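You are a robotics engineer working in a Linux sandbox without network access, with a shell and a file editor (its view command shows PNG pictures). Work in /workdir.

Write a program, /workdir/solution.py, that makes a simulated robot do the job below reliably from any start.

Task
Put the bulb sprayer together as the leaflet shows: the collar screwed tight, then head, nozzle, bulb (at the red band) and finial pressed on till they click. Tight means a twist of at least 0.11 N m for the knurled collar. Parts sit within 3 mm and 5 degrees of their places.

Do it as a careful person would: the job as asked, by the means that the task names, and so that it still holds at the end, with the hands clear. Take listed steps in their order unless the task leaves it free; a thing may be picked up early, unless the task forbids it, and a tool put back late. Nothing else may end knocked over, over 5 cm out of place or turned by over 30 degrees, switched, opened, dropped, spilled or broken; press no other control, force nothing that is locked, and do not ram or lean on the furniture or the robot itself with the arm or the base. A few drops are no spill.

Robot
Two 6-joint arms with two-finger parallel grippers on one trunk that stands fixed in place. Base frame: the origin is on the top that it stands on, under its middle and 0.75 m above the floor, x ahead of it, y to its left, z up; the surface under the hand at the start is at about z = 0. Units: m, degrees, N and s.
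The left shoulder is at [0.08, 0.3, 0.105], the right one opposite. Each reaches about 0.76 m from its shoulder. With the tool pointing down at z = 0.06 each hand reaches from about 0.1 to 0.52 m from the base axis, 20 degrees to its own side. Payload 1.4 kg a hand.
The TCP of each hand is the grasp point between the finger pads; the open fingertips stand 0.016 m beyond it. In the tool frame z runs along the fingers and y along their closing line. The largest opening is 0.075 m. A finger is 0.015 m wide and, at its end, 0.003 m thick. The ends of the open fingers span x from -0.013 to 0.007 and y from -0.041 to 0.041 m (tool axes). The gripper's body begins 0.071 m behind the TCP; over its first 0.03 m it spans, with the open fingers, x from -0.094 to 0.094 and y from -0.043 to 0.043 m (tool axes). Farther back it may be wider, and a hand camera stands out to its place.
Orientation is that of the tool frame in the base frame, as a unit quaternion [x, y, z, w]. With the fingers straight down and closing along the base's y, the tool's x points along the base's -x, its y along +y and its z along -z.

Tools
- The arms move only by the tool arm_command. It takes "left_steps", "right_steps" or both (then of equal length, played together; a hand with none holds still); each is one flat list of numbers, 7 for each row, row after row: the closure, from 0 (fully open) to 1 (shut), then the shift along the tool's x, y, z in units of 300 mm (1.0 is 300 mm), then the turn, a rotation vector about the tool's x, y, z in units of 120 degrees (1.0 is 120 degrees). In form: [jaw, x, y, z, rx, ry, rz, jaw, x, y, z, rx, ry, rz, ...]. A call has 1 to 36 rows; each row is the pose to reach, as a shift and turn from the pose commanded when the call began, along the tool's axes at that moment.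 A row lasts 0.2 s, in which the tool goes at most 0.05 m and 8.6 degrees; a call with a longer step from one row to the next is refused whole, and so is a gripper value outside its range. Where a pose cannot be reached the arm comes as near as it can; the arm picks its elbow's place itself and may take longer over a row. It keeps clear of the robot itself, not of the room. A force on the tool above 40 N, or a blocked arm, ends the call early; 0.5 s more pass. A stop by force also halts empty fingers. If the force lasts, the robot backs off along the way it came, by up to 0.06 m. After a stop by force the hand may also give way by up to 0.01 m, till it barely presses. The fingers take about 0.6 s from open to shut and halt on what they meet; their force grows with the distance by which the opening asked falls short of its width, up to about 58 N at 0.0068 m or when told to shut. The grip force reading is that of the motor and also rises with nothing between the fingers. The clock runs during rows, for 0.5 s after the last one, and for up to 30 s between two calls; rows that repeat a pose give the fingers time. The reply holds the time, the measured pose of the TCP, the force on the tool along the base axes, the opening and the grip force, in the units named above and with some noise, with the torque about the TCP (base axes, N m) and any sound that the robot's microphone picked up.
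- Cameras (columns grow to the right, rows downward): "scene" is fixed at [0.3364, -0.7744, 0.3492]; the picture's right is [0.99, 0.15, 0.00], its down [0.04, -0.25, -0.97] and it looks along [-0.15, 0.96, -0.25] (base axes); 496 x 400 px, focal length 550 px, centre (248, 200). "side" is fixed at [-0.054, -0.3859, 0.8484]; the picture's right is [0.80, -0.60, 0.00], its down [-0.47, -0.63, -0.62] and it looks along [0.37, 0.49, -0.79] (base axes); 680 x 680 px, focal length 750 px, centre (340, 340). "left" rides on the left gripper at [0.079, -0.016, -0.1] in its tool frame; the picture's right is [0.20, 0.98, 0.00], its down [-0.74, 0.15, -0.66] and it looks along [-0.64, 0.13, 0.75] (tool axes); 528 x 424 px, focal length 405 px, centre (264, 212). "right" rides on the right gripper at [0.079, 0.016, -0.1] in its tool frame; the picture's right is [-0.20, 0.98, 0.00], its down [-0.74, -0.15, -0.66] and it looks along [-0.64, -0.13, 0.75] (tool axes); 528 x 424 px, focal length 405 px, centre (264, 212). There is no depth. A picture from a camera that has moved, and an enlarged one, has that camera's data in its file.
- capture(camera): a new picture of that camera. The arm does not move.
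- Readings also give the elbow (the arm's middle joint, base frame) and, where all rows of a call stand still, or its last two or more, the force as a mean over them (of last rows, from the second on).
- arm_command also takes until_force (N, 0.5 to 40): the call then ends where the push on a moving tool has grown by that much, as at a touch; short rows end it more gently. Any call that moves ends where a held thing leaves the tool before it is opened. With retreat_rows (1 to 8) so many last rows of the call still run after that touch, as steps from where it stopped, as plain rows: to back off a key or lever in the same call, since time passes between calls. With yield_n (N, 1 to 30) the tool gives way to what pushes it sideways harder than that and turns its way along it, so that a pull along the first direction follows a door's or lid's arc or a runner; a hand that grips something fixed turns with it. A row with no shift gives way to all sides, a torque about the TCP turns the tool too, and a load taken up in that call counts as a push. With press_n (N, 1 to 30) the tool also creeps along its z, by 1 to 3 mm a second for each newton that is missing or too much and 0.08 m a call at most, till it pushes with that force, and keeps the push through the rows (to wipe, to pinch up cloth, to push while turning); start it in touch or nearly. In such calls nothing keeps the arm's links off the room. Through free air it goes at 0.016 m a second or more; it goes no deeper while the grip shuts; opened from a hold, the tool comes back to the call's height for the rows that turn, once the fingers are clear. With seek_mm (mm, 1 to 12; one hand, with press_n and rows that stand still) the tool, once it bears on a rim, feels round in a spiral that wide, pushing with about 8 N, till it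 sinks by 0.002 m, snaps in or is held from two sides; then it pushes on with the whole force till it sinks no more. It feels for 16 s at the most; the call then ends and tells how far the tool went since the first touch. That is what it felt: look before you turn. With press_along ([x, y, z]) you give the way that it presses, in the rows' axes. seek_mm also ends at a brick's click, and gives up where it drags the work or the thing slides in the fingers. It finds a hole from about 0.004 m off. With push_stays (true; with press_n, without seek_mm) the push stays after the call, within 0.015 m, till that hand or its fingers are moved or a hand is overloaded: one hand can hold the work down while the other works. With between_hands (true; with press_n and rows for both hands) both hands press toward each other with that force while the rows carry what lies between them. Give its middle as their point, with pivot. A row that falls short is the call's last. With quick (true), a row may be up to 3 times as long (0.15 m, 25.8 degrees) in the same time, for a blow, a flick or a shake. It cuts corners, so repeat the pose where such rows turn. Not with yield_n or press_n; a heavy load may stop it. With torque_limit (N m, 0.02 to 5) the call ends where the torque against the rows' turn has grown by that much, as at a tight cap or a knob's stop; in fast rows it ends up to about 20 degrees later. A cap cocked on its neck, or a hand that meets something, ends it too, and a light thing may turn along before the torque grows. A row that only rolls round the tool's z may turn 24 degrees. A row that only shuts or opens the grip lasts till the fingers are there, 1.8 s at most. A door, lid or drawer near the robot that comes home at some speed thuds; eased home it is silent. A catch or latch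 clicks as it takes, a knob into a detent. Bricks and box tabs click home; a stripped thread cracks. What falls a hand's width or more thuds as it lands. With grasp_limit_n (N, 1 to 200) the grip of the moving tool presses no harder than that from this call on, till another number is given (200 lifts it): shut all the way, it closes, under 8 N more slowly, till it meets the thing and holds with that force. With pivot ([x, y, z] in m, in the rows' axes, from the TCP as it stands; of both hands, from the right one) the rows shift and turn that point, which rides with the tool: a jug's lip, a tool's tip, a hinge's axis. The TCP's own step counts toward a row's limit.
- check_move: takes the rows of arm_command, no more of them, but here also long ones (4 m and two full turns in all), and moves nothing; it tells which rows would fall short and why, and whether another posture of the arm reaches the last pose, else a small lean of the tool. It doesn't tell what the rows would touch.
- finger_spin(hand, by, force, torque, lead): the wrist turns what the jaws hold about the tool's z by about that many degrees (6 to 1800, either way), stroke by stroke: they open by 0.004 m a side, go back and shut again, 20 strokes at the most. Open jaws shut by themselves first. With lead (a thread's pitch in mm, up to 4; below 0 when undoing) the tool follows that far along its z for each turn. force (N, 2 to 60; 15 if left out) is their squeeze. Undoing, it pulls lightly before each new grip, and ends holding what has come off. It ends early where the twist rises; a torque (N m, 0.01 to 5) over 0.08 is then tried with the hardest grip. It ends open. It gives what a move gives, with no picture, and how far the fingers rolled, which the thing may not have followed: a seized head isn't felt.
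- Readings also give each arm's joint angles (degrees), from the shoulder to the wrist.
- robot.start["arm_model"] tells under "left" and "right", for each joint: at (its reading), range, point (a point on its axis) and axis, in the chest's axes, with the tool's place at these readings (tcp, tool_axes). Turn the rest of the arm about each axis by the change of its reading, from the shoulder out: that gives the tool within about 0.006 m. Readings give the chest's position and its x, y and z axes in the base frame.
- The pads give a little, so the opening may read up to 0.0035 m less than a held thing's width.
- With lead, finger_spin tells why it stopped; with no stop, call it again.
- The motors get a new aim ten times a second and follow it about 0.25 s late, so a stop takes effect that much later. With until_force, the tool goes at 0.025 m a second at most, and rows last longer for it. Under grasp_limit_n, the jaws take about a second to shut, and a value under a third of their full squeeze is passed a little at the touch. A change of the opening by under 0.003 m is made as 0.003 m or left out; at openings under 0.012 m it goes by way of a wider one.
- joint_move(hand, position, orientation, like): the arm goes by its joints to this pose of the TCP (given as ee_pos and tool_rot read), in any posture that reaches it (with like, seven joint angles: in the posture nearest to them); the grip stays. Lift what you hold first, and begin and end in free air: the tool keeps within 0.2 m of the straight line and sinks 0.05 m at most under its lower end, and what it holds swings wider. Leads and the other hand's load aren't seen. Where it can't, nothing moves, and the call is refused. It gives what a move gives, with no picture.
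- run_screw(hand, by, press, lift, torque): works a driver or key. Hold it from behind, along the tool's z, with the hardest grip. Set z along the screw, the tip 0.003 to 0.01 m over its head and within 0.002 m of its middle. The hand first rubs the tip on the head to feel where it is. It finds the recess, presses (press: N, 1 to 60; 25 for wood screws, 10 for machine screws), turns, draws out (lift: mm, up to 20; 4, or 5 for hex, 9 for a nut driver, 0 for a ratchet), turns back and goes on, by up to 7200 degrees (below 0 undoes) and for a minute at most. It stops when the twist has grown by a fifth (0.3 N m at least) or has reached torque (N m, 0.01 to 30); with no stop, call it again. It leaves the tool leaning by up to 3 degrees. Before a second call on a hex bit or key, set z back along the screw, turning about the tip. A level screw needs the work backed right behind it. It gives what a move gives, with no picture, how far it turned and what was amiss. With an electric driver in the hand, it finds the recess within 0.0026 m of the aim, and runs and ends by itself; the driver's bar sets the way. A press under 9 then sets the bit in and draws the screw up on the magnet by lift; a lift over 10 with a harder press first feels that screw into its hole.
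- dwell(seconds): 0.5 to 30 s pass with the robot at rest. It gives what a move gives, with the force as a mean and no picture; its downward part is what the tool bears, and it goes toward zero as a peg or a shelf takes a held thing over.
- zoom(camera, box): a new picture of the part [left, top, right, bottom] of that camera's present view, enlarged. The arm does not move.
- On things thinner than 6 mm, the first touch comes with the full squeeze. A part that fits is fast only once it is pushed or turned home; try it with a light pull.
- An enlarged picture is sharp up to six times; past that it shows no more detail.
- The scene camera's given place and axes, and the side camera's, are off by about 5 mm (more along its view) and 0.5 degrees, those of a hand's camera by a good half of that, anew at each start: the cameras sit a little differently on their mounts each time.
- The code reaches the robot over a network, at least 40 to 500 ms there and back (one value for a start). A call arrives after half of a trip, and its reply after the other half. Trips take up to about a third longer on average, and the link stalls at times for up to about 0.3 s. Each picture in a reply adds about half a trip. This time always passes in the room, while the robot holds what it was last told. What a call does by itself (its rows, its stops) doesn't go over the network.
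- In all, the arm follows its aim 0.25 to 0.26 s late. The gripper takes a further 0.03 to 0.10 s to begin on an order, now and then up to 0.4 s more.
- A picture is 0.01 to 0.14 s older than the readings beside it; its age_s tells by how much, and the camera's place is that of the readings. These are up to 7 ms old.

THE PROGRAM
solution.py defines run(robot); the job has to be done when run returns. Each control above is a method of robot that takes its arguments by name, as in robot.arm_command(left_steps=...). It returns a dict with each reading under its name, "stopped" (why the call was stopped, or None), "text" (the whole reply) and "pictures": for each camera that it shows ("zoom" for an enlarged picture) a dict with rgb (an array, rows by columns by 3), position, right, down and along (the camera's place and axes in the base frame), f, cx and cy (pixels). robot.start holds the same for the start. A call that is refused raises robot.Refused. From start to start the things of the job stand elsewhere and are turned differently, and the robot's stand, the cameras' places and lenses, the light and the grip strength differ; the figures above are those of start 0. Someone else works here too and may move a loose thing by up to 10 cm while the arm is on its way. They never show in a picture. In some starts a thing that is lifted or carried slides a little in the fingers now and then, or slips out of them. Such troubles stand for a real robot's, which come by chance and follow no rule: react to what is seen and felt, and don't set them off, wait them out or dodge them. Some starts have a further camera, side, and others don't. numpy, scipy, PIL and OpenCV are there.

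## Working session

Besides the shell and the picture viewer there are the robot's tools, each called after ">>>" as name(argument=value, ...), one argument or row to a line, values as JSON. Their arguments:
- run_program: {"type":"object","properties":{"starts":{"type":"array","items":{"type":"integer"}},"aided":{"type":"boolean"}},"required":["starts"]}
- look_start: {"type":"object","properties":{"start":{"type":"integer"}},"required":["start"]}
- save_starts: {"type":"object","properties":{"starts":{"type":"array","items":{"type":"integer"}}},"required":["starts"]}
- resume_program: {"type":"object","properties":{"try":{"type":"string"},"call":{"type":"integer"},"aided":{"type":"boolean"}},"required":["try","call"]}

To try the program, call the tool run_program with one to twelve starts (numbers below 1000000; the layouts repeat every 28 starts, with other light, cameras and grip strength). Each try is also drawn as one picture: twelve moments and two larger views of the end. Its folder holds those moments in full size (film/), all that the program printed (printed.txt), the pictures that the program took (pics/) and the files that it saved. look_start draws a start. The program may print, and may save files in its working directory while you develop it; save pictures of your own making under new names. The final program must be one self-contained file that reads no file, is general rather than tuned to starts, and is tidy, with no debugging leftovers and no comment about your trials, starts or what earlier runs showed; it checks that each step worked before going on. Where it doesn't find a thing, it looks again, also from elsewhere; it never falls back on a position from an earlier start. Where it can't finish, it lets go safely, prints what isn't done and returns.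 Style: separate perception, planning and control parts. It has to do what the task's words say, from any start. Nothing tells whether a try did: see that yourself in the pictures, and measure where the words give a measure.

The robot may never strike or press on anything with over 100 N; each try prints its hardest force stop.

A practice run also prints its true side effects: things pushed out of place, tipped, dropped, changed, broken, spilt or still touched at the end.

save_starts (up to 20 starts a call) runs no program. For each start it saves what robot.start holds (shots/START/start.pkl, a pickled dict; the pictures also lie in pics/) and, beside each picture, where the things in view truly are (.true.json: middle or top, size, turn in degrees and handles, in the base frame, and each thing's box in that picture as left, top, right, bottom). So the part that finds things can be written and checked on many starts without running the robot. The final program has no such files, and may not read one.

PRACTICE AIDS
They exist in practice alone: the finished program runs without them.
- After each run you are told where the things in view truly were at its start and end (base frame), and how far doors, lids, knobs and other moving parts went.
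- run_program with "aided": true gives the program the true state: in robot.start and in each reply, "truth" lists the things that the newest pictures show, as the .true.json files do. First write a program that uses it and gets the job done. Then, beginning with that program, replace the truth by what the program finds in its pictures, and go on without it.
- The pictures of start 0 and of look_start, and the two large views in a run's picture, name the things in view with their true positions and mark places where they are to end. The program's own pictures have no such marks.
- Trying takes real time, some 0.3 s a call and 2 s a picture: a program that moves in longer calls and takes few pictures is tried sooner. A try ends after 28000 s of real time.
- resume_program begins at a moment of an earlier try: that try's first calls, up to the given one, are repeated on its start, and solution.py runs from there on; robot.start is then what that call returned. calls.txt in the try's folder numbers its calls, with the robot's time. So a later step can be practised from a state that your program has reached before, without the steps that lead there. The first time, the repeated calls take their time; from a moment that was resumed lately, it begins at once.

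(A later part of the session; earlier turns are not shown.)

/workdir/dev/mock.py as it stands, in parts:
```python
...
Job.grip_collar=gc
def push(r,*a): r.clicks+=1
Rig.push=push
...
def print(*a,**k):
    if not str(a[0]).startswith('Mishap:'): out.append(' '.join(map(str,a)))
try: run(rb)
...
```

```bash
cd /workdir; sed -i 's/^def push(r,\*a): r.clicks+=1/def push(r,*a): r.clicks+=1; return 12.0/' dev/mock.py; sed -i "s/^    if not str(a\[0\]).startswith('Mishap:'): out/    if True: out/" dev/mock.py; time timeout 100 python3 dev/mock.py 1 2>&1 | tail -20
```

```text
1 fla:l -5/4 LAY rin:l 0/0 tub:l -15/14 col:l 0/0 gcl32 gcl32 gcl32 gcl32 gcl32 hea:r 70/30 noz:r -90/0 fla:l -10/17 bul:r 90/0 fla:l 0/45 fin:l -80/19 The sprayer is together. | calls 160 rows 1141 50s
real	0m50.640s
user	0m46.184s
sys	0m4.001s
```

>>> run_program(
  starts=[112,113,116,117,120,121,122,123,126,127,131,133],
)

```text
start 112: the program ran to its end; ended at 699 s after 418 calls; force stops 0; side effects: none; picture: runs/042_start112/film.png
truly, at the start (base frame, m): cut glass flacon middle [0.268, 0.074, 0.048], turned -116.0 degrees; fluted neck ring middle [0.282, 0.304, 0.013], turned -62.0 degrees; dip tube middle [0.306, 0.242, 0.052], turned -89.0 degrees; knurled collar middle [0.318, 0.152, 0.017], turned -89.0 degrees; spray head middle [0.263, -0.111, 0.017], turned 100.0 degrees; spray nozzle middle [0.225, -0.191, 0.023], turned 167.0 degrees; netted bulb middle [0.335, -0.161, 0.029], turned 93.0 degrees; enamel finial middle [0.18, 0.274, 0.017], turned -1.0 degrees; sprayer leaflet middle [0.523, -0.052, 0.133], turned -88.0 degrees; sprayer kit board middle [0.266, 0.021, 0.036], turned -89.0 degrees
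truly, at the end (base frame, m): cut glass flacon middle [0.235, 0.017, 0.048], turned -108.0 degrees; fluted neck ring middle [0.236, 0.016, 0.07], turned -155.0 degrees; dip tube middle [0.236, 0.017, 0.067], turned -112.0 degrees; knurled collar middle [0.235, 0.017, 0.084], turned 75.0 degrees; spray head middle [0.235, 0.017, 0.111], turned -178.0 degrees; spray nozzle middle [0.263, 0.017, 0.115], turned -89.0 degrees; netted bulb middle [0.182, 0.015, 0.115], turned 92.0 degrees; enamel finial middle [0.235, 0.017, 0.137], turned 88.0 degrees; sprayer leaflet middle [0.523, -0.052, 0.133], turned -88.0 degrees; sprayer kit board middle [0.266, 0.021, 0.036], turned -89.0 degrees
Mishap: the flacon is not where it was.
The sprayer is together.

start 113: the program ran to its end; ended at 597 s after 364 calls; force stops 0; side effects: none; picture: runs/042_start113/film.png
truly, at the start (base frame, m): cut glass flacon middle [0.261, 0.075, 0.048], turned -69.0 degrees; fluted neck ring middle [0.232, 0.203, 0.014], turned 145.0 degrees; dip tube middle [0.347, 0.305, 0.052], turned -87.0 degrees; knurled collar middle [0.378, 0.223, 0.017], turned -128.0 degrees; spray head middle [0.329, -0.067, 0.017], turned -29.0 degrees; spray nozzle middle [0.276, -0.13, 0.023], turned 169.0 degrees; netted bulb middle [0.385, -0.097, 0.029], turned 94.0 degrees; enamel finial middle [0.214, 0.255, 0.017], turned -160.0 degrees; sprayer kit board middle [0.312, 0.083, 0.036], turned -87.0 degrees; sprayer leaflet middle [0.581, -0.023, 0.133], turned -93.0 degrees
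truly, at the end (base frame, m): cut glass flacon middle [0.241, 0.022, 0.048], turned -70.0 degrees; fluted neck ring middle [0.242, 0.022, 0.07], turned -44.0 degrees; dip tube middle [0.241, 0.022, 0.067], turned 176.0 degrees; knurled collar middle [0.241, 0.022, 0.084], turned 29.0 degrees; spray head middle [0.241, 0.022, 0.111], turned -147.0 degrees; spray nozzle middle [0.265, 0.037, 0.115], turned -57.0 degrees; netted bulb middle [0.197, -0.006, 0.115], turned 123.0 degrees; enamel finial middle [0.241, 0.022, 0.137], turned -34.0 degrees; sprayer kit board middle [0.312, 0.083, 0.036], turned -87.0 degrees; sprayer leaflet middle [0.581, -0.023, 0.133], turned -93.0 degrees
The sprayer is together.

start 116: the program ran to its end; ended at 609 s after 362 calls; force stops 0; side effects: none; picture: runs/042_start116/film.png
truly, at the start (base frame, m): cut glass flacon middle [0.366, 0.026, 0.048], turned -152.0 degrees; fluted neck ring middle [0.267, 0.254, 0.014], turned 124.0 degrees; dip tube middle [0.358, 0.27, 0.052], turned -90.0 degrees; knurled collar middle [0.368, 0.18, 0.017], turned -90.0 degrees; spray head middle [0.179, -0.078, 0.011], turned 160.0 degrees; spray nozzle middle [0.268, -0.161, 0.023], turned 166.0 degrees; netted bulb middle [0.378, -0.134, 0.029], turned 92.0 degrees; enamel finial middle [0.205, 0.224, 0.017], turned -42.0 degrees; sprayer leaflet middle [0.558, 0.119, 0.133], turned -86.0 degrees; sprayer kit board middle [0.313, 0.05, 0.036], turned -90.0 degrees
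truly, at the end (base frame, m): cut glass flacon middle [0.248, 0.021, 0.048], turned 79.0 degrees; fluted neck ring middle [0.247, 0.021, 0.07], turned 88.0 degrees; dip tube middle [0.248, 0.021, 0.067], turned 110.0 degrees; knurled collar middle [0.248, 0.021, 0.084], turned -4.0 degrees; spray head middle [0.248, 0.021, 0.111], turned -162.0 degrees; spray nozzle middle [0.275, 0.029, 0.115], turned -72.0 degrees; netted bulb middle [0.198, 0.004, 0.115], turned 108.0 degrees; enamel finial middle [0.248, 0.021, 0.137], turned 169.0 degrees; sprayer leaflet middle [0.558, 0.119, 0.133], turned -86.0 degrees; sprayer kit board middle [0.313, 0.05, 0.036], turned -90.0 degrees
The sprayer is together.

start 117: the program ran to its end; ended at 621 s after 381 calls; force stops 0; side effects: none; picture: runs/042_start117/film.png
truly, at the start (base frame, m): cut glass flacon middle [0.233, 0.082, 0.048], turned 39.0 degrees; fluted neck ring middle [0.19, 0.205, 0.014], turned 71.0 degrees; dip tube middle [0.304, 0.271, 0.052], turned -89.0 degrees; knurled collar middle [0.374, 0.199, 0.017], turned -10.0 degrees; spray head middle [0.236, -0.112, 0.017], turned -93.0 degrees; spray nozzle middle [0.219, -0.161, 0.023], turned 167.0 degrees; netted bulb middle [0.329, -0.133, 0.029], turned 92.0 degrees; enamel finial middle [0.169, 0.257, 0.017], turned 7.0 degrees; sprayer leaflet middle [0.544, 0.075, 0.133], turned -80.0 degrees; sprayer kit board middle [0.262, 0.05, 0.036], turned -89.0 degrees
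truly, at the end (base frame, m): cut glass flacon middle [0.236, 0.013, 0.048], turned -82.0 degrees; fluted neck ring middle [0.236, 0.013, 0.07], turned 159.0 degrees; dip tube middle [0.236, 0.013, 0.067], turned -175.0 degrees; knurled collar middle [0.236, 0.013, 0.084], turned -151.0 degrees; spray head middle [0.236, 0.013, 0.111], turned -162.0 degrees; spray nozzle middle [0.263, 0.022, 0.115], turned -73.0 degrees; netted bulb middle [0.186, -0.003, 0.115], turned 108.0 degrees; enamel finial middle [0.236, 0.013, 0.137], turned -71.0 degrees; sprayer leaflet middle [0.544, 0.075, 0.133], turned -80.0 degrees; sprayer kit board middle [0.262, 0.05, 0.036], turned -89.0 degrees
The sprayer is together.

start 120: the program ran to its end; ended at 814 s after 446 calls; force stops 0; side effects: none; picture: runs/042_start120/film.png
truly, at the start (base frame, m): cut glass flacon middle [0.243, 0.005, 0.048], turned 179.0 degrees; fluted neck ring middle [0.269, 0.11, 0.014], turned -111.0 degrees; dip tube middle [0.31, 0.205, 0.052], turned -90.0 degrees; knurled collar middle [0.376, 0.13, 0.017], turned -177.0 degrees; spray head middle [0.283, -0.147, 0.017], turned 115.0 degrees; spray nozzle middle [0.223, -0.227, 0.023], turned 167.0 degrees; netted bulb middle [0.333, -0.199, 0.029], turned 92.0 degrees; enamel finial middle [0.175, 0.215, 0.017], turned 80.0 degrees; sprayer leaflet middle [0.536, -0.016, 0.133], turned -91.0 degrees; sprayer kit board middle [0.266, -0.016, 0.036], turned -90.0 degrees
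truly, at the end (base frame, m): cut glass flacon middle [0.244, 0.008, 0.048], turned -164.0 degrees; fluted neck ring middle [0.244, 0.008, 0.07], turned 129.0 degrees; dip tube middle [0.244, 0.008, 0.067], turned -73.0 degrees; knurled collar middle [0.244, 0.008, 0.084], turned -178.0 degrees; spray head middle [0.244, 0.008, 0.111], turned -167.0 degrees; spray nozzle middle [0.271, 0.014, 0.115], turned -77.0 degrees; netted bulb middle [0.192, -0.004, 0.115], turned 103.0 degrees; enamel finial middle [0.244, 0.008, 0.137], turned 136.0 degrees; sprayer kit board middle [0.267, -0.015, 0.036], turned -90.0 degrees; sprayer leaflet middle [0.536, -0.016, 0.133], turned -91.0 degrees
The sprayer is together.

start 121: the program ran to its end; ended at 739 s after 411 calls; force stops 0; side effects: none; picture: runs/042_start121/film.png
truly, at the start (base frame, m): cut glass flacon middle [0.258, -0.027, 0.048], turned -38.0 degrees; fluted neck ring middle [0.313, 0.264, 0.014], turned -101.0 degrees; dip tube middle [0.308, 0.22, 0.052], turned -90.0 degrees; knurled collar middle [0.34, 0.147, 0.017], turned -18.0 degrees; spray head middle [0.2, -0.138, 0.017], turned -112.0 degrees; netted bulb middle [0.328, -0.184, 0.029], turned 92.0 degrees; enamel finial middle [0.261, 0.182, 0.017], turned -80.0 degrees; sprayer leaflet middle [0.533, 0.013, 0.133], turned -87.0 degrees; sprayer kit board middle [0.263, 0.0, 0.036], turned -90.0 degrees
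truly, at the end (base frame, m): cut glass flacon middle [0.24, 0.019, 0.048], turned -34.0 degrees; fluted neck ring middle [0.241, 0.018, 0.07], turned 109.0 degrees; dip tube middle [0.24, 0.019, 0.067], turned -111.0 degrees; knurled collar middle [0.24, 0.019, 0.084], turned -25.0 degrees; spray head middle [0.24, 0.019, 0.111], turned -149.0 degrees; spray nozzle middle [0.264, 0.033, 0.115], turned -59.0 degrees; netted bulb middle [0.195, -0.008, 0.115], turned 121.0 degrees; enamel finial middle [0.24, 0.019, 0.137], turned 138.0 degrees; sprayer leaflet middle [0.533, 0.013, 0.133], turned -87.0 degrees; sprayer kit board middle [0.263, 0.0, 0.036], turned -90.0 degrees
Mishap: the right hand stopped on its way: stopped in row 5 (right hand): the held thing left the tool; the commanded pose is now the measured one.
Mishap: the head is not where it was.
The sprayer is together.

start 122: the program ran to its end; ended at 690 s after 422 calls; force stops 0; side effects: none; picture: runs/042_start122/film.png
truly, at the start (base frame, m): cut glass flacon middle [0.295, 0.034, 0.048], turned -151.0 degrees; fluted neck ring middle [0.141, -0.14, 0.011], turned -66.0 degrees; dip tube middle [0.308, 0.22, 0.052], turned -90.0 degrees; knurled collar middle [0.344, 0.129, 0.017], turned 46.0 degrees; spray head middle [0.298, -0.1, 0.017], turned 169.0 degrees; spray nozzle middle [0.218, -0.211, 0.023], turned 166.0 degrees; netted bulb middle [0.328, -0.184, 0.029], turned 92.0 degrees; enamel finial middle [0.195, 0.218, 0.017], turned 62.0 degrees; sprayer leaflet middle [0.544, -0.051, 0.133], turned -80.0 degrees; sprayer kit board middle [0.263, 0.0, 0.036], turned -90.0 degrees
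truly, at the end (base frame, m): cut glass flacon middle [0.249, 0.022, 0.048], turned 77.0 degrees; fluted neck ring middle [0.25, 0.021, 0.07], turned 32.0 degrees; dip tube middle [0.249, 0.023, 0.067], turned 106.0 degrees; knurled collar middle [0.249, 0.022, 0.084], turned 164.0 degrees; spray head middle [0.249, 0.022, 0.111], turned -167.0 degrees; spray nozzle middle [0.277, 0.029, 0.115], turned -76.0 degrees; netted bulb middle [0.198, 0.01, 0.115], turned 103.0 degrees; enamel finial middle [0.249, 0.022, 0.137], turned -71.0 degrees; sprayer leaflet middle [0.544, -0.051, 0.133], turned -80.0 degrees; sprayer kit board middle [0.263, 0.0, 0.036], turned -90.0 degrees
Mishap: the ring is not where it was.
The sprayer is together.

start 123: the program ran to its end; ended at 662 s after 410 calls; force stops 0; side effects: none; picture: runs/042_start123/film.png
truly, at the start (base frame, m): cut glass flacon middle [0.229, 0.076, 0.048], turned -111.0 degrees; fluted neck ring middle [0.266, 0.311, 0.014], turned 53.0 degrees; dip tube middle [0.293, 0.253, 0.052], turned -88.0 degrees; knurled collar middle [0.338, 0.172, 0.017], turned -103.0 degrees; spray head middle [0.138, -0.142, 0.013], turned -80.0 degrees; spray nozzle middle [0.219, -0.181, 0.023], turned 169.0 degrees; netted bulb middle [0.328, -0.149, 0.029], turned 94.0 degrees; enamel finial middle [0.236, 0.235, 0.017], turned 109.0 degrees; sprayer leaflet middle [0.519, 0.0, 0.133], turned -96.0 degrees; sprayer kit board middle [0.256, 0.032, 0.036], turned -88.0 degrees
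truly, at the end (base frame, m): cut glass flacon middle [0.237, 0.021, 0.048], turned -107.0 degrees; fluted neck ring middle [0.238, 0.021, 0.07], turned 178.0 degrees; dip tube middle [0.237, 0.021, 0.067], turned -119.0 degrees; knurled collar middle [0.237, 0.021, 0.084], turned 42.0 degrees; spray head middle [0.237, 0.021, 0.111], turned -148.0 degrees; spray nozzle middle [0.261, 0.036, 0.115], turned -59.0 degrees; netted bulb middle [0.192, -0.007, 0.115], turned 122.0 degrees; enamel finial middle [0.237, 0.021, 0.137], turned -34.0 degrees; sprayer kit board middle [0.256, 0.032, 0.036], turned -88.0 degrees; sprayer leaflet middle [0.519, 0.0, 0.133], turned -96.0 degrees
The sprayer is together.

start 126: the program ran to its end; ended at 638 s after 381 calls; force stops 0; side effects: none; picture: runs/042_start126/film.png
truly, at the start (base frame, m): cut glass flacon middle [0.196, 0.022, 0.048], turned 13.0 degrees; fluted neck ring middle [0.254, 0.103, 0.014], turned -36.0 degrees; dip tube middle [0.308, 0.22, 0.052], turned -90.0 degrees; knurled collar middle [0.362, 0.151, 0.017], turned 37.0 degrees; spray head middle [0.278, -0.113, 0.017], turned 54.0 degrees; spray nozzle middle [0.218, -0.211, 0.023], turned 167.0 degrees; netted bulb middle [0.328, -0.184, 0.029], turned 92.0 degrees; enamel finial middle [0.229, 0.26, 0.017], turned 166.0 degrees; sprayer leaflet middle [0.512, 0.035, 0.133], turned -94.0 degrees; sprayer kit board middle [0.263, 0.0, 0.036], turned -90.0 degrees
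truly, at the end (base frame, m): cut glass flacon middle [0.231, 0.01, 0.048], turned 15.0 degrees; fluted neck ring middle [0.232, 0.01, 0.07], turned -66.0 degrees; dip tube middle [0.231, 0.01, 0.067], turned -71.0 degrees; knurled collar middle [0.231, 0.01, 0.084], turned -28.0 degrees; spray head middle [0.231, 0.01, 0.111], turned -151.0 degrees; spray nozzle middle [0.256, 0.024, 0.115], turned -61.0 degrees; netted bulb middle [0.185, -0.015, 0.115], turned 119.0 degrees; enamel finial middle [0.231, 0.01, 0.137], turned -73.0 degrees; sprayer leaflet middle [0.512, 0.035, 0.133], turned -94.0 degrees; sprayer kit board middle [0.263, 0.0, 0.036], turned -90.0 degrees
The sprayer is together.

start 127: the program ran to its end; ended at 785 s after 437 calls; force stops 0; side effects: none; picture: runs/042_start127/film.png
truly, at the start (base frame, m): cut glass flacon middle [0.321, 0.113, 0.048], turned 116.0 degrees; fluted neck ring middle [0.21, 0.205, 0.014], turned 19.0 degrees; dip tube middle [0.34, 0.283, 0.052], turned -87.0 degrees; knurled collar middle [0.405, 0.216, 0.017], turned 41.0 degrees; spray head middle [0.174, -0.05, 0.008], turned 161.0 degrees; spray nozzle middle [0.275, -0.153, 0.023], turned 169.0 degrees; netted bulb middle [0.383, -0.119, 0.029], turned 95.0 degrees; enamel finial middle [0.317, 0.312, 0.017], turned -73.0 degrees; sprayer kit board middle [0.308, 0.061, 0.036], turned -87.0 degrees; sprayer leaflet middle [0.587, 0.051, 0.133], turned -86.0 degrees; fan kit board middle [0.266, 0.084, -0.18], turned -90.0 degrees
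truly, at the end (base frame, m): cut glass flacon middle [0.243, 0.017, 0.048], turned -8.0 degrees; fluted neck ring middle [0.244, 0.017, 0.07], turned 76.0 degrees; dip tube middle [0.242, 0.017, 0.067], turned 127.0 degrees; knurled collar middle [0.243, 0.017, 0.084], turned -115.0 degrees; spray head middle [0.243, 0.017, 0.111], turned -163.0 degrees; spray nozzle middle [0.27, 0.025, 0.115], turned -72.0 degrees; netted bulb middle [0.192, 0.002, 0.115], turned 107.0 degrees; enamel finial middle [0.243, 0.017, 0.137], turned -66.0 degrees; sprayer kit board middle [0.308, 0.061, 0.036], turned -87.0 degrees; sprayer leaflet middle [0.587, 0.051, 0.133], turned -86.0 degrees
Mishap: the finial is not where it was.
The sprayer is together.

start 131: the program ran to its end; ended at 776 s after 467 calls; force stops 0; side effects: none; picture: runs/042_start131/film.png
truly, at the start (base frame, m): cut glass flacon middle [0.227, -0.053, 0.048], turned 159.0 degrees; fluted neck ring middle [0.144, 0.232, 0.013], turned -162.0 degrees; dip tube middle [0.308, 0.22, 0.052], turned -90.0 degrees; knurled collar middle [0.318, 0.13, 0.017], turned -90.0 degrees; spray head middle [0.259, -0.154, 0.017], turned -62.0 degrees; spray nozzle middle [0.218, -0.211, 0.023], turned 167.0 degrees; netted bulb middle [0.328, -0.184, 0.029], turned 92.0 degrees; enamel finial middle [0.175, 0.164, 0.017], turned -96.0 degrees; sprayer leaflet middle [0.509, 0.058, 0.133], turned -86.0 degrees; sprayer kit board middle [0.263, 0.0, 0.036], turned -90.0 degrees
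truly, at the end (base frame, m): cut glass flacon middle [0.252, 0.018, 0.048], turned 160.0 degrees; fluted neck ring middle [0.252, 0.018, 0.07], turned -123.0 degrees; dip tube middle [0.252, 0.018, 0.067], turned -159.0 degrees; knurled collar middle [0.252, 0.018, 0.084], turned -59.0 degrees; spray head middle [0.252, 0.018, 0.111], turned -151.0 degrees; spray nozzle middle [0.276, 0.032, 0.115], turned -60.0 degrees; netted bulb middle [0.205, -0.007, 0.115], turned 119.0 degrees; enamel finial middle [0.252, 0.018, 0.137], turned -38.0 degrees; sprayer leaflet middle [0.509, 0.058, 0.133], turned -86.0 degrees; sprayer kit board middle [0.263, 0.0, 0.036], turned -90.0 degrees
Mishap: the left hand stopped on its way: stopped in row 4 (left hand): the held thing left the tool; the commanded pose is now the measured one.
The sprayer is together.

start 133: the program ran to its end; ended at 883 s after 436 calls; force stops 0; side effects: none; picture: runs/042_start133/film.png
truly, at the start (base frame, m): cut glass flacon middle [0.348, -0.019, 0.048], turned 66.0 degrees; fluted neck ring middle [0.23, -0.055, 0.014], turned -90.0 degrees; dip tube middle [0.358, 0.27, 0.052], turned -90.0 degrees; knurled collar middle [0.375, 0.199, 0.017], turned -23.0 degrees; spray head middle [0.281, -0.101, 0.017], turned -147.0 degrees; spray nozzle middle [0.268, -0.161, 0.023], turned 167.0 degrees; netted bulb middle [0.378, -0.134, 0.029], turned 92.0 degrees; enamel finial middle [0.206, 0.26, 0.017], turned 140.0 degrees; sprayer kit board middle [0.313, 0.05, 0.036], turned -90.0 degrees; sprayer leaflet middle [0.591, 0.065, 0.133], turned -90.0 degrees
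truly, at the end (base frame, m): cut glass flacon middle [0.242, 0.035, 0.048], turned -63.0 degrees; fluted neck ring middle [0.242, 0.035, 0.07], turned -86.0 degrees; dip tube middle [0.242, 0.035, 0.067], turned 82.0 degrees; knurled collar middle [0.242, 0.035, 0.084], turned 122.0 degrees; spray head middle [0.242, 0.035, 0.111], turned -159.0 degrees; spray nozzle middle [0.268, 0.045, 0.115], turned -68.0 degrees; netted bulb middle [0.193, 0.016, 0.115], turned 111.0 degrees; enamel finial middle [0.242, 0.035, 0.137], turned -31.0 degrees; sprayer kit board middle [0.313, 0.05, 0.036], turned -90.0 degrees; sprayer leaflet middle [0.591, 0.065, 0.133], turned -90.0 degrees
The sprayer is together.
```

```bash
cd /workdir; cp -r src tmp/src_b042; for d in runs/042_*; do echo "$d snaps $(grep -c 'heard.*snap' $d/log.txt) $(grep checkpoint $d/log.txt | tail -1)"; done; grep -E "^(MISHAP|Traceback|.*Error)|leant|pop|turned|thud|crack" runs/042_*/log.txt | grep -v mishap | cut -c1-250
```

```text
runs/042_start112 snaps 4 == checkpoint fitfinial call 416 real 1039s
runs/042_start113 snaps 4 == checkpoint fitfinial call 362 real 938s
runs/042_start116 snaps 4 == checkpoint fitfinial call 360 real 906s
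runs/042_start117 snaps 4 == checkpoint fitfinial call 379 real 916s
runs/042_start120 snaps 4 == checkpoint fitfinial call 444 real 1219s
runs/042_start121 snaps 4 == checkpoint fitfinial call 409 real 1017s
runs/042_start122 snaps 4 == checkpoint fitfinial call 420 real 1060s
runs/042_start123 snaps 4 == checkpoint fitfinial call 408 real 957s
runs/042_start126 snaps 4 == checkpoint fitfinial call 379 real 903s
runs/042_start127 snaps 4 == checkpoint fitfinial call 435 real 1085s
runs/042_start131 snaps 4 == checkpoint fitfinial call 465 real 1125s
runs/042_start133 snaps 4 == checkpoint fitfinial call 434 real 1203s
runs/042_start112/log.txt:MISHAP #41 Lost('the flacon is not where it was') | recheck:2015 < take:2045 < _:2480 < <lambda>:2451 < place_flacon:2135 < fit:2229
runs/042_start112/log.txt:  turned 217 False
runs/042_start112/log.txt:  turned 218 False
runs/042_start112/log.txt:  turned 218 False
runs/042_start112/log.txt:  turned 42 True
runs/042_start112/log.txt:  turned 4 True
runs/042_start113/log.txt:  turned 218 False
runs/042_start113/log.txt:  turned 218 False
runs/042_start113/log.txt:  turned 211 True
runs/042_start113/log.txt:  turned 47 True
runs/042_start116/log.txt:  turned 218 False
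runs/042_start116/log.txt:  turned 218 False
runs/042_start116/log.txt:  turned 218 False
runs/042_start116/log.txt:  turned 30 True
runs/042_start116/log.txt:  turned 7 True
runs/042_start117/log.txt:  turned 219 False
runs/042_start117/log.txt:  turned 218 False
runs/042_start117/log.txt:  turned 218 False
runs/042_start117/log.txt:  turned 36 True
runs/042_start117/log.txt:  turned 3 True
runs/042_start120/log.txt:  turned 146 True
runs/042_start120/log.txt:  turned 218 False
runs/042_start120/log.txt:  turned 147 True
runs/042_start120/log.txt:  turned 52 False
runs/042_start120/log.txt:  turned 138 True
runs/042_start120/log.txt:  turned 4 True
runs/042_start121/log.txt:  turned 217 False
runs/042_start121/log.txt:  turned 218 False
runs/042_start121/log.txt:  turned 217 False
runs/042_start121/log.txt:  turned 36 True
runs/042_start121/log.txt:  turned 10 True
runs/042_start121/log.txt:MISHAP #217 Failed('the right hand stopped on its way: stopped in row 5 (right hand): the held thing left the tool; the commanded pose is now the measured one') | travel:1906 < go:1895 < present:2151 < fit:2233 < f:2483
runs/042_start121/log.txt:MISHAP #236 Lost('the head is not where it was') | recheck:2015 < take:2045 < _:2480 < <lambda>:2451 < fetch:2116 < fit:2232
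runs/042_start122/log.txt:MISHAP #56 Lost('the ring is not where it was') | recheck:2015 < take:2045 < _:2480 < <lambda>:2451 < fetch:2116 < fit:2232
runs/042_start122/log.txt:  turned 219 False
runs/042_start122/log.txt:  turned 218 False
runs/042_start122/log.txt:  turned 218 False
runs/042_start122/log.txt:  turned 38 True
runs/042_start122/log.txt:  turned 14 True
runs/042_start123/log.txt:  turned 218 False
runs/042_start123/log.txt:  turned 218 False
runs/042_start123/log.txt:  turned 218 False
runs/042_start123/log.txt:  turned 36 True
runs/042_start123/log.txt:  turned 6 True
runs/042_start123/log.txt:   #363 check left hand would fall short: row 7 (row 7: the arm would meet the robot's body; short by 0.015 m and 0.0 degrees; no clear posture reaches the last pose from here; it does with the tool turned by [-7.0, 13.0, -3
runs/042_start126/log.txt:  turned 218 False
runs/042_start126/log.txt:  turned 218 False
runs/042_start126/log.txt:  turned 218 False
runs/042_start126/log.txt:  turned 37 True
runs/042_start126/log.txt:  turned 11 True
runs/042_start127/log.txt:  turned 139 True
runs/042_start127/log.txt:  turned 218 False
runs/042_start127/log.txt:  turned 218 False
runs/042_start127/log.txt:  turned 109 True
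runs/042_start127/log.txt:  turned 5 True
runs/042_start127/log.txt:MISHAP #366 Lost('the finial is not where it was') | recheck:2015 < take:2045 < _:2480 < <lambda>:2451 < fetch:2116 < fit:2232
runs/042_start131/log.txt:MISHAP #91 Failed('the left hand stopped on its way: stopped in row 4 (left hand): the held thing left the tool; the commanded pose is now the measured one') | travel:1906 < fetch:2118 < fit:2232 < f:2483
runs/042_start131/log.txt:  turned 218 False
runs/042_start131/log.txt:  turned 218 False
runs/042_start131/log.txt:  turned 218 False
runs/042_start131/log.txt:  turned 42 True
runs/042_start131/log.txt:  turned 14 True
runs/042_start133/log.txt:  turned 219 False
runs/042_start133/log.txt:  turned 218 False
runs/042_start133/log.txt:  turned 218 False
runs/042_start133/log.txt:  turned 41 True
runs/042_start133/log.txt:  turned 2 True
```

View /workdir/runs/042_start121/film.png

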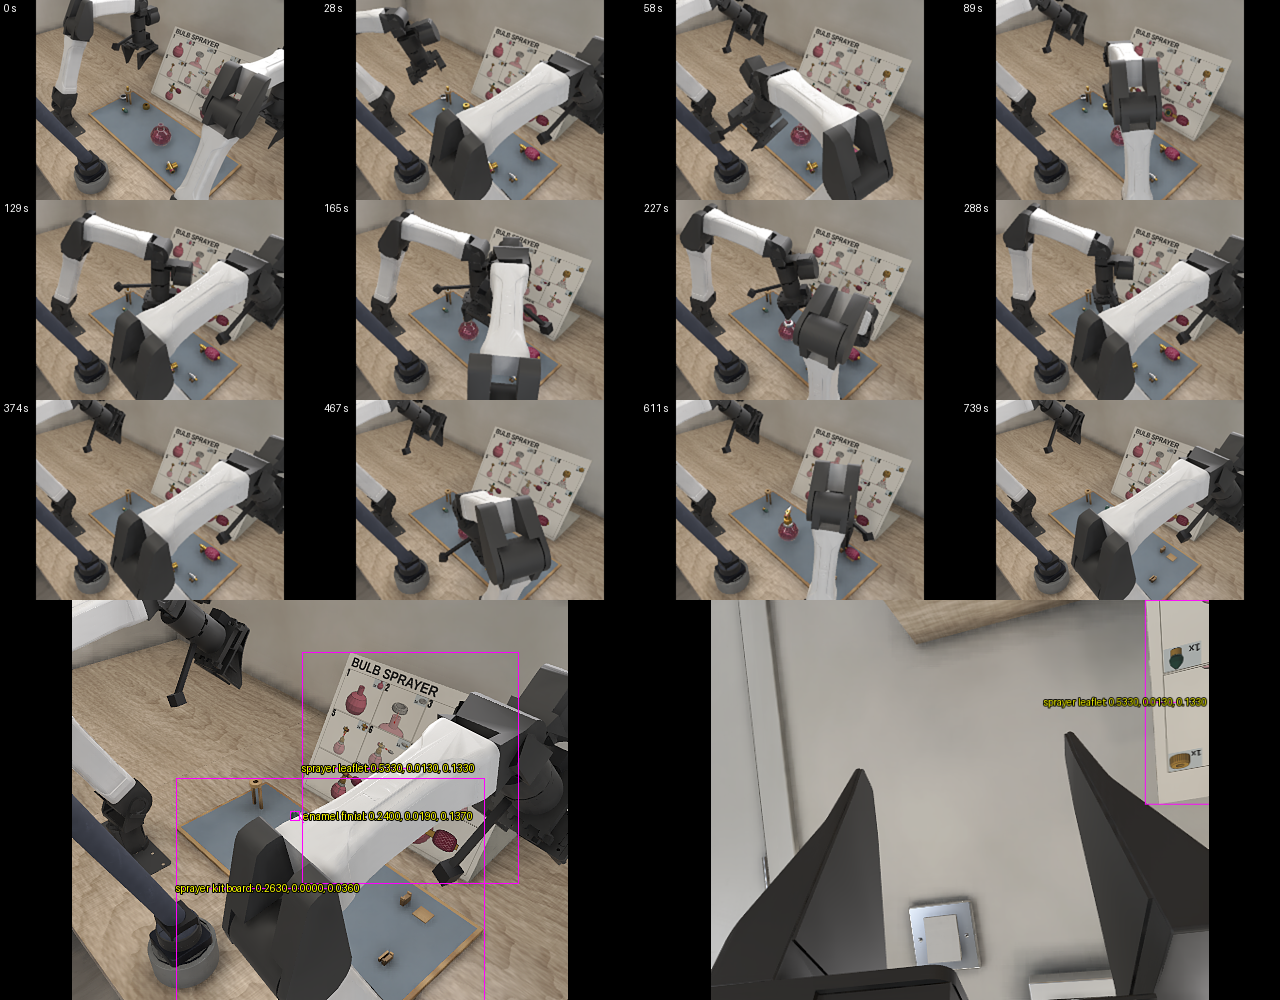

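```bash
cd /workdir; for s in 112 113 120 127; do echo == $s; grep -B1 -E "  turned" runs/042_start$s/log.txt | grep -v "^--" | cut -c1-330; done; cat src/a_head.py
```

```text
== 112
   #195 326s arm_command {'torque_limit': 0.2} l F[-4.6  0.4 20.5] T[-0.02, -0.12, 0.1] gap26.4  
  turned 217 False
   #203 347s arm_command {'torque_limit': 0.2} l F[ 0.4 -1.8 20.6] T[0.4, 0.23, 0.03] gap26.4  
  turned 218 False
   #211 369s arm_command {'torque_limit': 0.2} l F[-3.4 -1.4 18.8] T[-0.22, -0.32, 0.18] gap26.4  
  turned 218 False
   #218 385s arm_command {'torque_limit': 0.2} l F[ 3.6 -3.   6.3] T[-0.04, -0.16, 0.02] gap27.0 STOP stopped in row 7 (left hand): the torque grew by the amount asked; the commanded pose is now the measured one
  turned 42 True
   #224 393s arm_command {'torque_limit': 0.2} l F[ 2.5 -1.9  9.2] T[0.15, -0.23, -0.05] gap26.3 STOP stopped in row 3 (left hand): the torque grew by the amount asked; the commanded pose is now the measured one
  turned 4 True
== 113
   #152 242s arm_command {'torque_limit': 0.2} l F[-1.3  2.4 15.7] T[-0.2, -0.27, 0.09] gap26.6  
  turned 218 False
   #160 263s arm_command {'torque_limit': 0.2} l F[-3.9 -0.2 21.7] T[-0.02, -0.2, 0.15] gap26.6  
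  turned 218 False
   #168 285s arm_command {'torque_limit': 0.2} l F[-3.4  5.1  4.3] T[-0.01, 0.12, -0.02] gap27.2 STOP stopped in row 31 (left hand): the torque grew by the amount asked; the commanded pose is now the measured one
  turned 211 True
   #174 300s arm_command {'torque_limit': 0.2} l F[ 3.7 -4.4  6.2] T[-0.02, -0.16, -0.05] gap26.6 STOP stopped in row 7 (left hand): the torque grew by the amount asked; the commanded pose is now the measured one
  turned 47 True
== 120
   #217 362s arm_command {'torque_limit': 0.2} l F[-4.7  6.3  1.6] T[-0.05, -0.1, -0.06] gap26.7 STOP stopped in row 23 (left hand): the torque grew by the amount asked; the commanded pose is now the measured one
  turned 146 True
   #222 379s arm_command {'torque_limit': 0.2} l F[-2.8  0.  22.3] T[-0.07, -0.32, 0.13] gap26.9  
  turned 218 False
   #231 403s arm_command {'torque_limit': 0.2} l F[-4.6  6.3  1.3] T[-0.09, -0.01, -0.11] gap26.5 STOP stopped in row 23 (left hand): the torque grew by the amount asked; the commanded pose is now the measured one
  turned 147 True
   #236 416s arm_command {'torque_limit': 0.2} l F[-1.1  1.1 18.7] T[-0.07, -0.18, 0.04] gap26.9  
  turned 52 False
   #243 431s arm_command {'torque_limit': 0.2} l F[-3.2  4.9  0.4] T[-0.08, 0.02, -0.05] gap26.7 STOP stopped in row 21 (left hand): the torque grew by the amount asked; the commanded pose is now the measured one
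  turned 138 True
   #248 442s arm_command {'torque_limit': 0.2} l F[ 3.7 -1.1  9. ] T[0.13, -0.01, -0.05] gap26.7 STOP stopped in row 3 (left hand): the torque grew by the amount asked; the commanded pose is now the measured one
  turned 4 True
== 127
   #169 283s arm_command {'torque_limit': 0.2} l F[-2.3  5.3  2.7] T[-0.1, 0.15, -0.05] gap27.3 STOP stopped in row 21 (left hand): the torque grew by the amount asked; the commanded pose is now the measured one
  turned 139 True
   #174 301s arm_command {'torque_limit': 0.2} l F[-1.1 -1.3 22.8] T[0.22, 0.31, 0.12] gap27.0  
  turned 218 False
   #182 324s arm_command {'torque_limit': 0.2} l F[-1.6 -1.7 21.4] T[0.14, 0.3, 0.06] gap27.0  
  turned 218 False
   #190 344s arm_command {'torque_limit': 0.2} l F[-3.   5.9  0.4] T[-0.03, 0.07, -0.03] gap26.5 STOP stopped in row 17 (left hand): the torque grew by the amount asked; the commanded pose is now the measured one
  turned 109 True
   #196 354s arm_command {'torque_limit': 0.2} l F[ 3.  -1.7  6.9] T[0.03, -0.15, -0.04] gap26.7 STOP stopped in row 3 (left hand): the torque grew by the amount asked; the commanded pose is now the measured one
  turned 5 True
"""Puts the bulb sprayer together: ring, dip tube, collar, head, nozzle, bulb, finial.

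Sections: geometry and kinematics, models of the parts, perception, planning, control, the job.
Lengths are in metres and angles in degrees unless a name or comment says otherwise.
A pose is a 4 x 4 matrix in the base frame.
"""
import copy
import functools
import itertools
import re
from dataclasses import dataclass, replace

import cv2
import numpy as np
from scipy.linalg import block_diag
from scipy.spatial.distance import cdist
from scipy.spatial.transform import Rotation

cv2.setNumThreads(1)

MM = 0.001
X, Y, Z = np.eye(3)
HANDS = ("left", "right")
OTHER = {"left": "right", "right": "left"}


class Failed(Exception):
    """A step did not work."""


class Lost(Failed):
    """A thing is not where it was believed to be."""

    def __init__(self, name):
        super().__init__(f"the {name} is not where it was")
        self.name = name


# ======================================================================================
# Geometry and kinematics
# ======================================================================================

def norm(v):
    return np.linalg.norm(v, axis=-1)


def unit(v):
    v = np.asarray(v, float)
    return v / np.maximum(norm(v), 1e-12)[..., None]


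def angle_between(a, b):
    return float(np.degrees(np.arccos(np.clip(unit(a) @ unit(b), -1, 1))))


def turn(axis, degrees):
    """Rotation matrix (or a stack of them) about an axis."""
    return Rotation.from_rotvec(np.multiply.outer(np.radians(degrees), unit(axis))).as_matrix()


def turn_between(a, b):
    """The smallest rotation that takes direction a to direction b."""
    axis = np.cross(a, b)
    return turn(axis, angle_between(a, b)) if norm(axis) > 1e-9 else np.eye(3)


def axes(z, x):
    """Rotation with the given z axis and its x axis as near to x as can be."""
    z = unit(z)
    x = unit(x - z * np.dot(x, z))
    return np.column_stack([x, np.cross(z, x), z])


def pose(position=(0, 0, 0), rotation=np.eye(3)):
    position, rotation = np.asarray(position, float), np.asarray(rotation, float)
    out = np.zeros(np.broadcast_shapes(position.shape[:-1], rotation.shape[:-2]) + (4, 4))
    out[..., :3, :3], out[..., :3, 3], out[..., 3, 3] = rotation, position, 1
    return out


inverse = np.linalg.inv


def apply(T, points):
    return np.asarray(points) @ T[:3, :3].T + T[:3, 3]


def shifted(T, shift):
    out = np.array(T)
    out[..., :3, 3] += shift
    return out


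def twisted(T, twist, centre):
    """The pose turned about a centre by twist[3:] (radians) and shifted by twist[:3]."""
    R = Rotation.from_rotvec(twist[3:]).as_matrix()
    return pose(centre + twist[:3] + R @ (T[:3, 3] - centre), R @ T[:3, :3])


def twist_between(A, B, centre):
    """The twist about a centre that takes pose A to pose B."""
    D = B @ inverse(A)
    return np.r_[apply(D, centre) - centre, Rotation.from_matrix(D[:3, :3]).as_rotvec()]


def line_between(A, B, step=0.02, step_angle=6.0):
    """Poses on the straight way from A (left out) to B."""
    twist = twist_between(A, B, A[:3, 3])
    count = max(1, int(np.ceil(max(norm(twist[:3]) / step, np.degrees(norm(twist[3:])) / step_angle))))
    return np.array([twisted(A, twist * k / count, A[:3, 3]) for k in range(1, count + 1)])


SIDE = {"left": 1, "right": -1}
BASE = {hand: np.array([0.06, 0.3 * side, 0.105]) for hand, side in SIDE.items()}
SHOULDER_OFFSET, UPPER_ARM, FOREARM, WRIST_DROP = 0.02, 0.264, np.array([0.245, 0, 0.06]), 0.074
WRIST_TO_TCP = np.array([0.044, 0, 0.1662])
# The shoulder could go further back, but the upper arm would then sweep what is behind the robot.
JOINT_LOW = np.array([-148, -48, 2, -88, 2, -118.0])
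JOINT_HIGH = np.array([173, 118, 175, 88, 178, 118.0])
DOWN = np.diag([-1.0, 1, -1])


def chain(hand, q):
    """Frames of the six links and of the tool for joint angles q (..., 6)."""
    q, side = np.asarray(q, float), SIDE[hand]
    steps = [(BASE[hand], Z, -side * q[..., 0]), (X * SHOULDER_OFFSET, Y, q[..., 1]),
             (Z * UPPER_ARM, Y, q[..., 2] - 90), (FOREARM, Y, q[..., 3] - 90),
             (-Z * WRIST_DROP, X, side * (q[..., 4] - 90)), (0 * Z, Z, side * q[..., 5])]
    frames, T = [], np.eye(4)
    for offset, axis, angle in steps:
        T = T @ pose(offset, turn(axis, angle))
        frames.append(T)
    return frames + [T @ pose(DOWN @ WRIST_TO_TCP, DOWN)]


def forward(hand, q):
    return chain(hand, q)[-1]


def solve_joints(hand, T):
    """Joint angles for tool poses (..., 4, 4); NaN where the arm is too short."""
    side, R = SIDE[hand], T[..., :3, :3]
    wrist = T[..., :3, 3] - R @ WRIST_TO_TCP - BASE[hand]
    swing = np.degrees(np.arctan2(wrist[..., 1], wrist[..., 0]))
    M = turn(Z, -swing) @ R @ DOWN
    pitch = np.arctan2(M[..., 0, 2], M[..., 2, 2])
    lean = -np.degrees(np.arcsin(np.clip(M[..., 1, 2], -1, 1)))
    roll = np.degrees(np.arctan2(M[..., 1, 0], M[..., 1, 1]))
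    out = norm(wrist[..., :2]) - SHOULDER_OFFSET + WRIST_DROP * np.sin(pitch)
    up = wrist[..., 2] + WRIST_DROP * np.cos(pitch)
    fore = norm(FOREARM)
    cosine = (out ** 2 + up ** 2 - UPPER_ARM ** 2 - fore ** 2) / (2 * UPPER_ARM * fore)
    bend = np.arccos(np.where(np.abs(cosine) < 1, cosine, np.nan))
    shoulder = np.degrees(np.arctan2(out, up) - np.arctan2(fore * np.sin(bend), UPPER_ARM + fore * np.cos(bend)))
    elbow = np.degrees(bend + np.arctan2(FOREARM[2], FOREARM[0]))
    return np.stack([-side * swing, shoulder, elbow, np.degrees(pitch) + 180 - shoulder - elbow,
                     90 + side * lean, side * roll], axis=-1)


def joint_margin(q):
    """Degrees to the nearest joint stop; the elbow counts as stopped before it is straight."""
    low = np.maximum(JOINT_LOW, [-999, -999, 28, -999, -999, -999])
    return np.nan_to_num(np.minimum(q - low, JOINT_HIGH - q).min(axis=-1), nan=-99)


def jacobian(hand, q):
    """Twist of the tool about its TCP for each radian of each joint."""
    frames, side = chain(hand, q), SIDE[hand]
    spins = np.array([T[:3, :3] @ a for T, a in zip(frames, (-side * Z, Y, Y, Y, side * X, side * Z))])
    levers = frames[-1][:3, 3] - np.array([T[:3, 3] for T in frames[:6]])
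    return np.hstack([np.cross(spins, levers), spins]).T, frames


LINK_MASSES = [(1, 1.2, (0, 0, 0.13)), (2, 1.0, (0.12, 0, 0.03)), (3, 0.45, (0.017, 0, -0.074)), (5, 0.7, (-0.005, 0, -0.06))]


def gravity_torques(J, frames):
    """Torque (N m) that the arm's own weight puts on each joint."""
    torque = np.zeros(6)
    for link, mass, centre in LINK_MASSES:
        lever = apply(frames[link], centre) - frames[-1][:3, 3]
        torque[:link + 1] -= 9.81 * mass * (J[2] + np.cross(J[3:].T, lever)[:, 2])[:link + 1]
    return torque


def camera_mount(hand):
    """Nominal pose of a hand's camera (x right, y down, z along) in the tool frame."""
    side = SIDE[hand]
    return pose([0.0787, -0.0164 * side, -0.1003], axes([-0.6427, 0.1332 * side, 0.7545], np.array([0.2031 * side, 0.9792, 0])))
```

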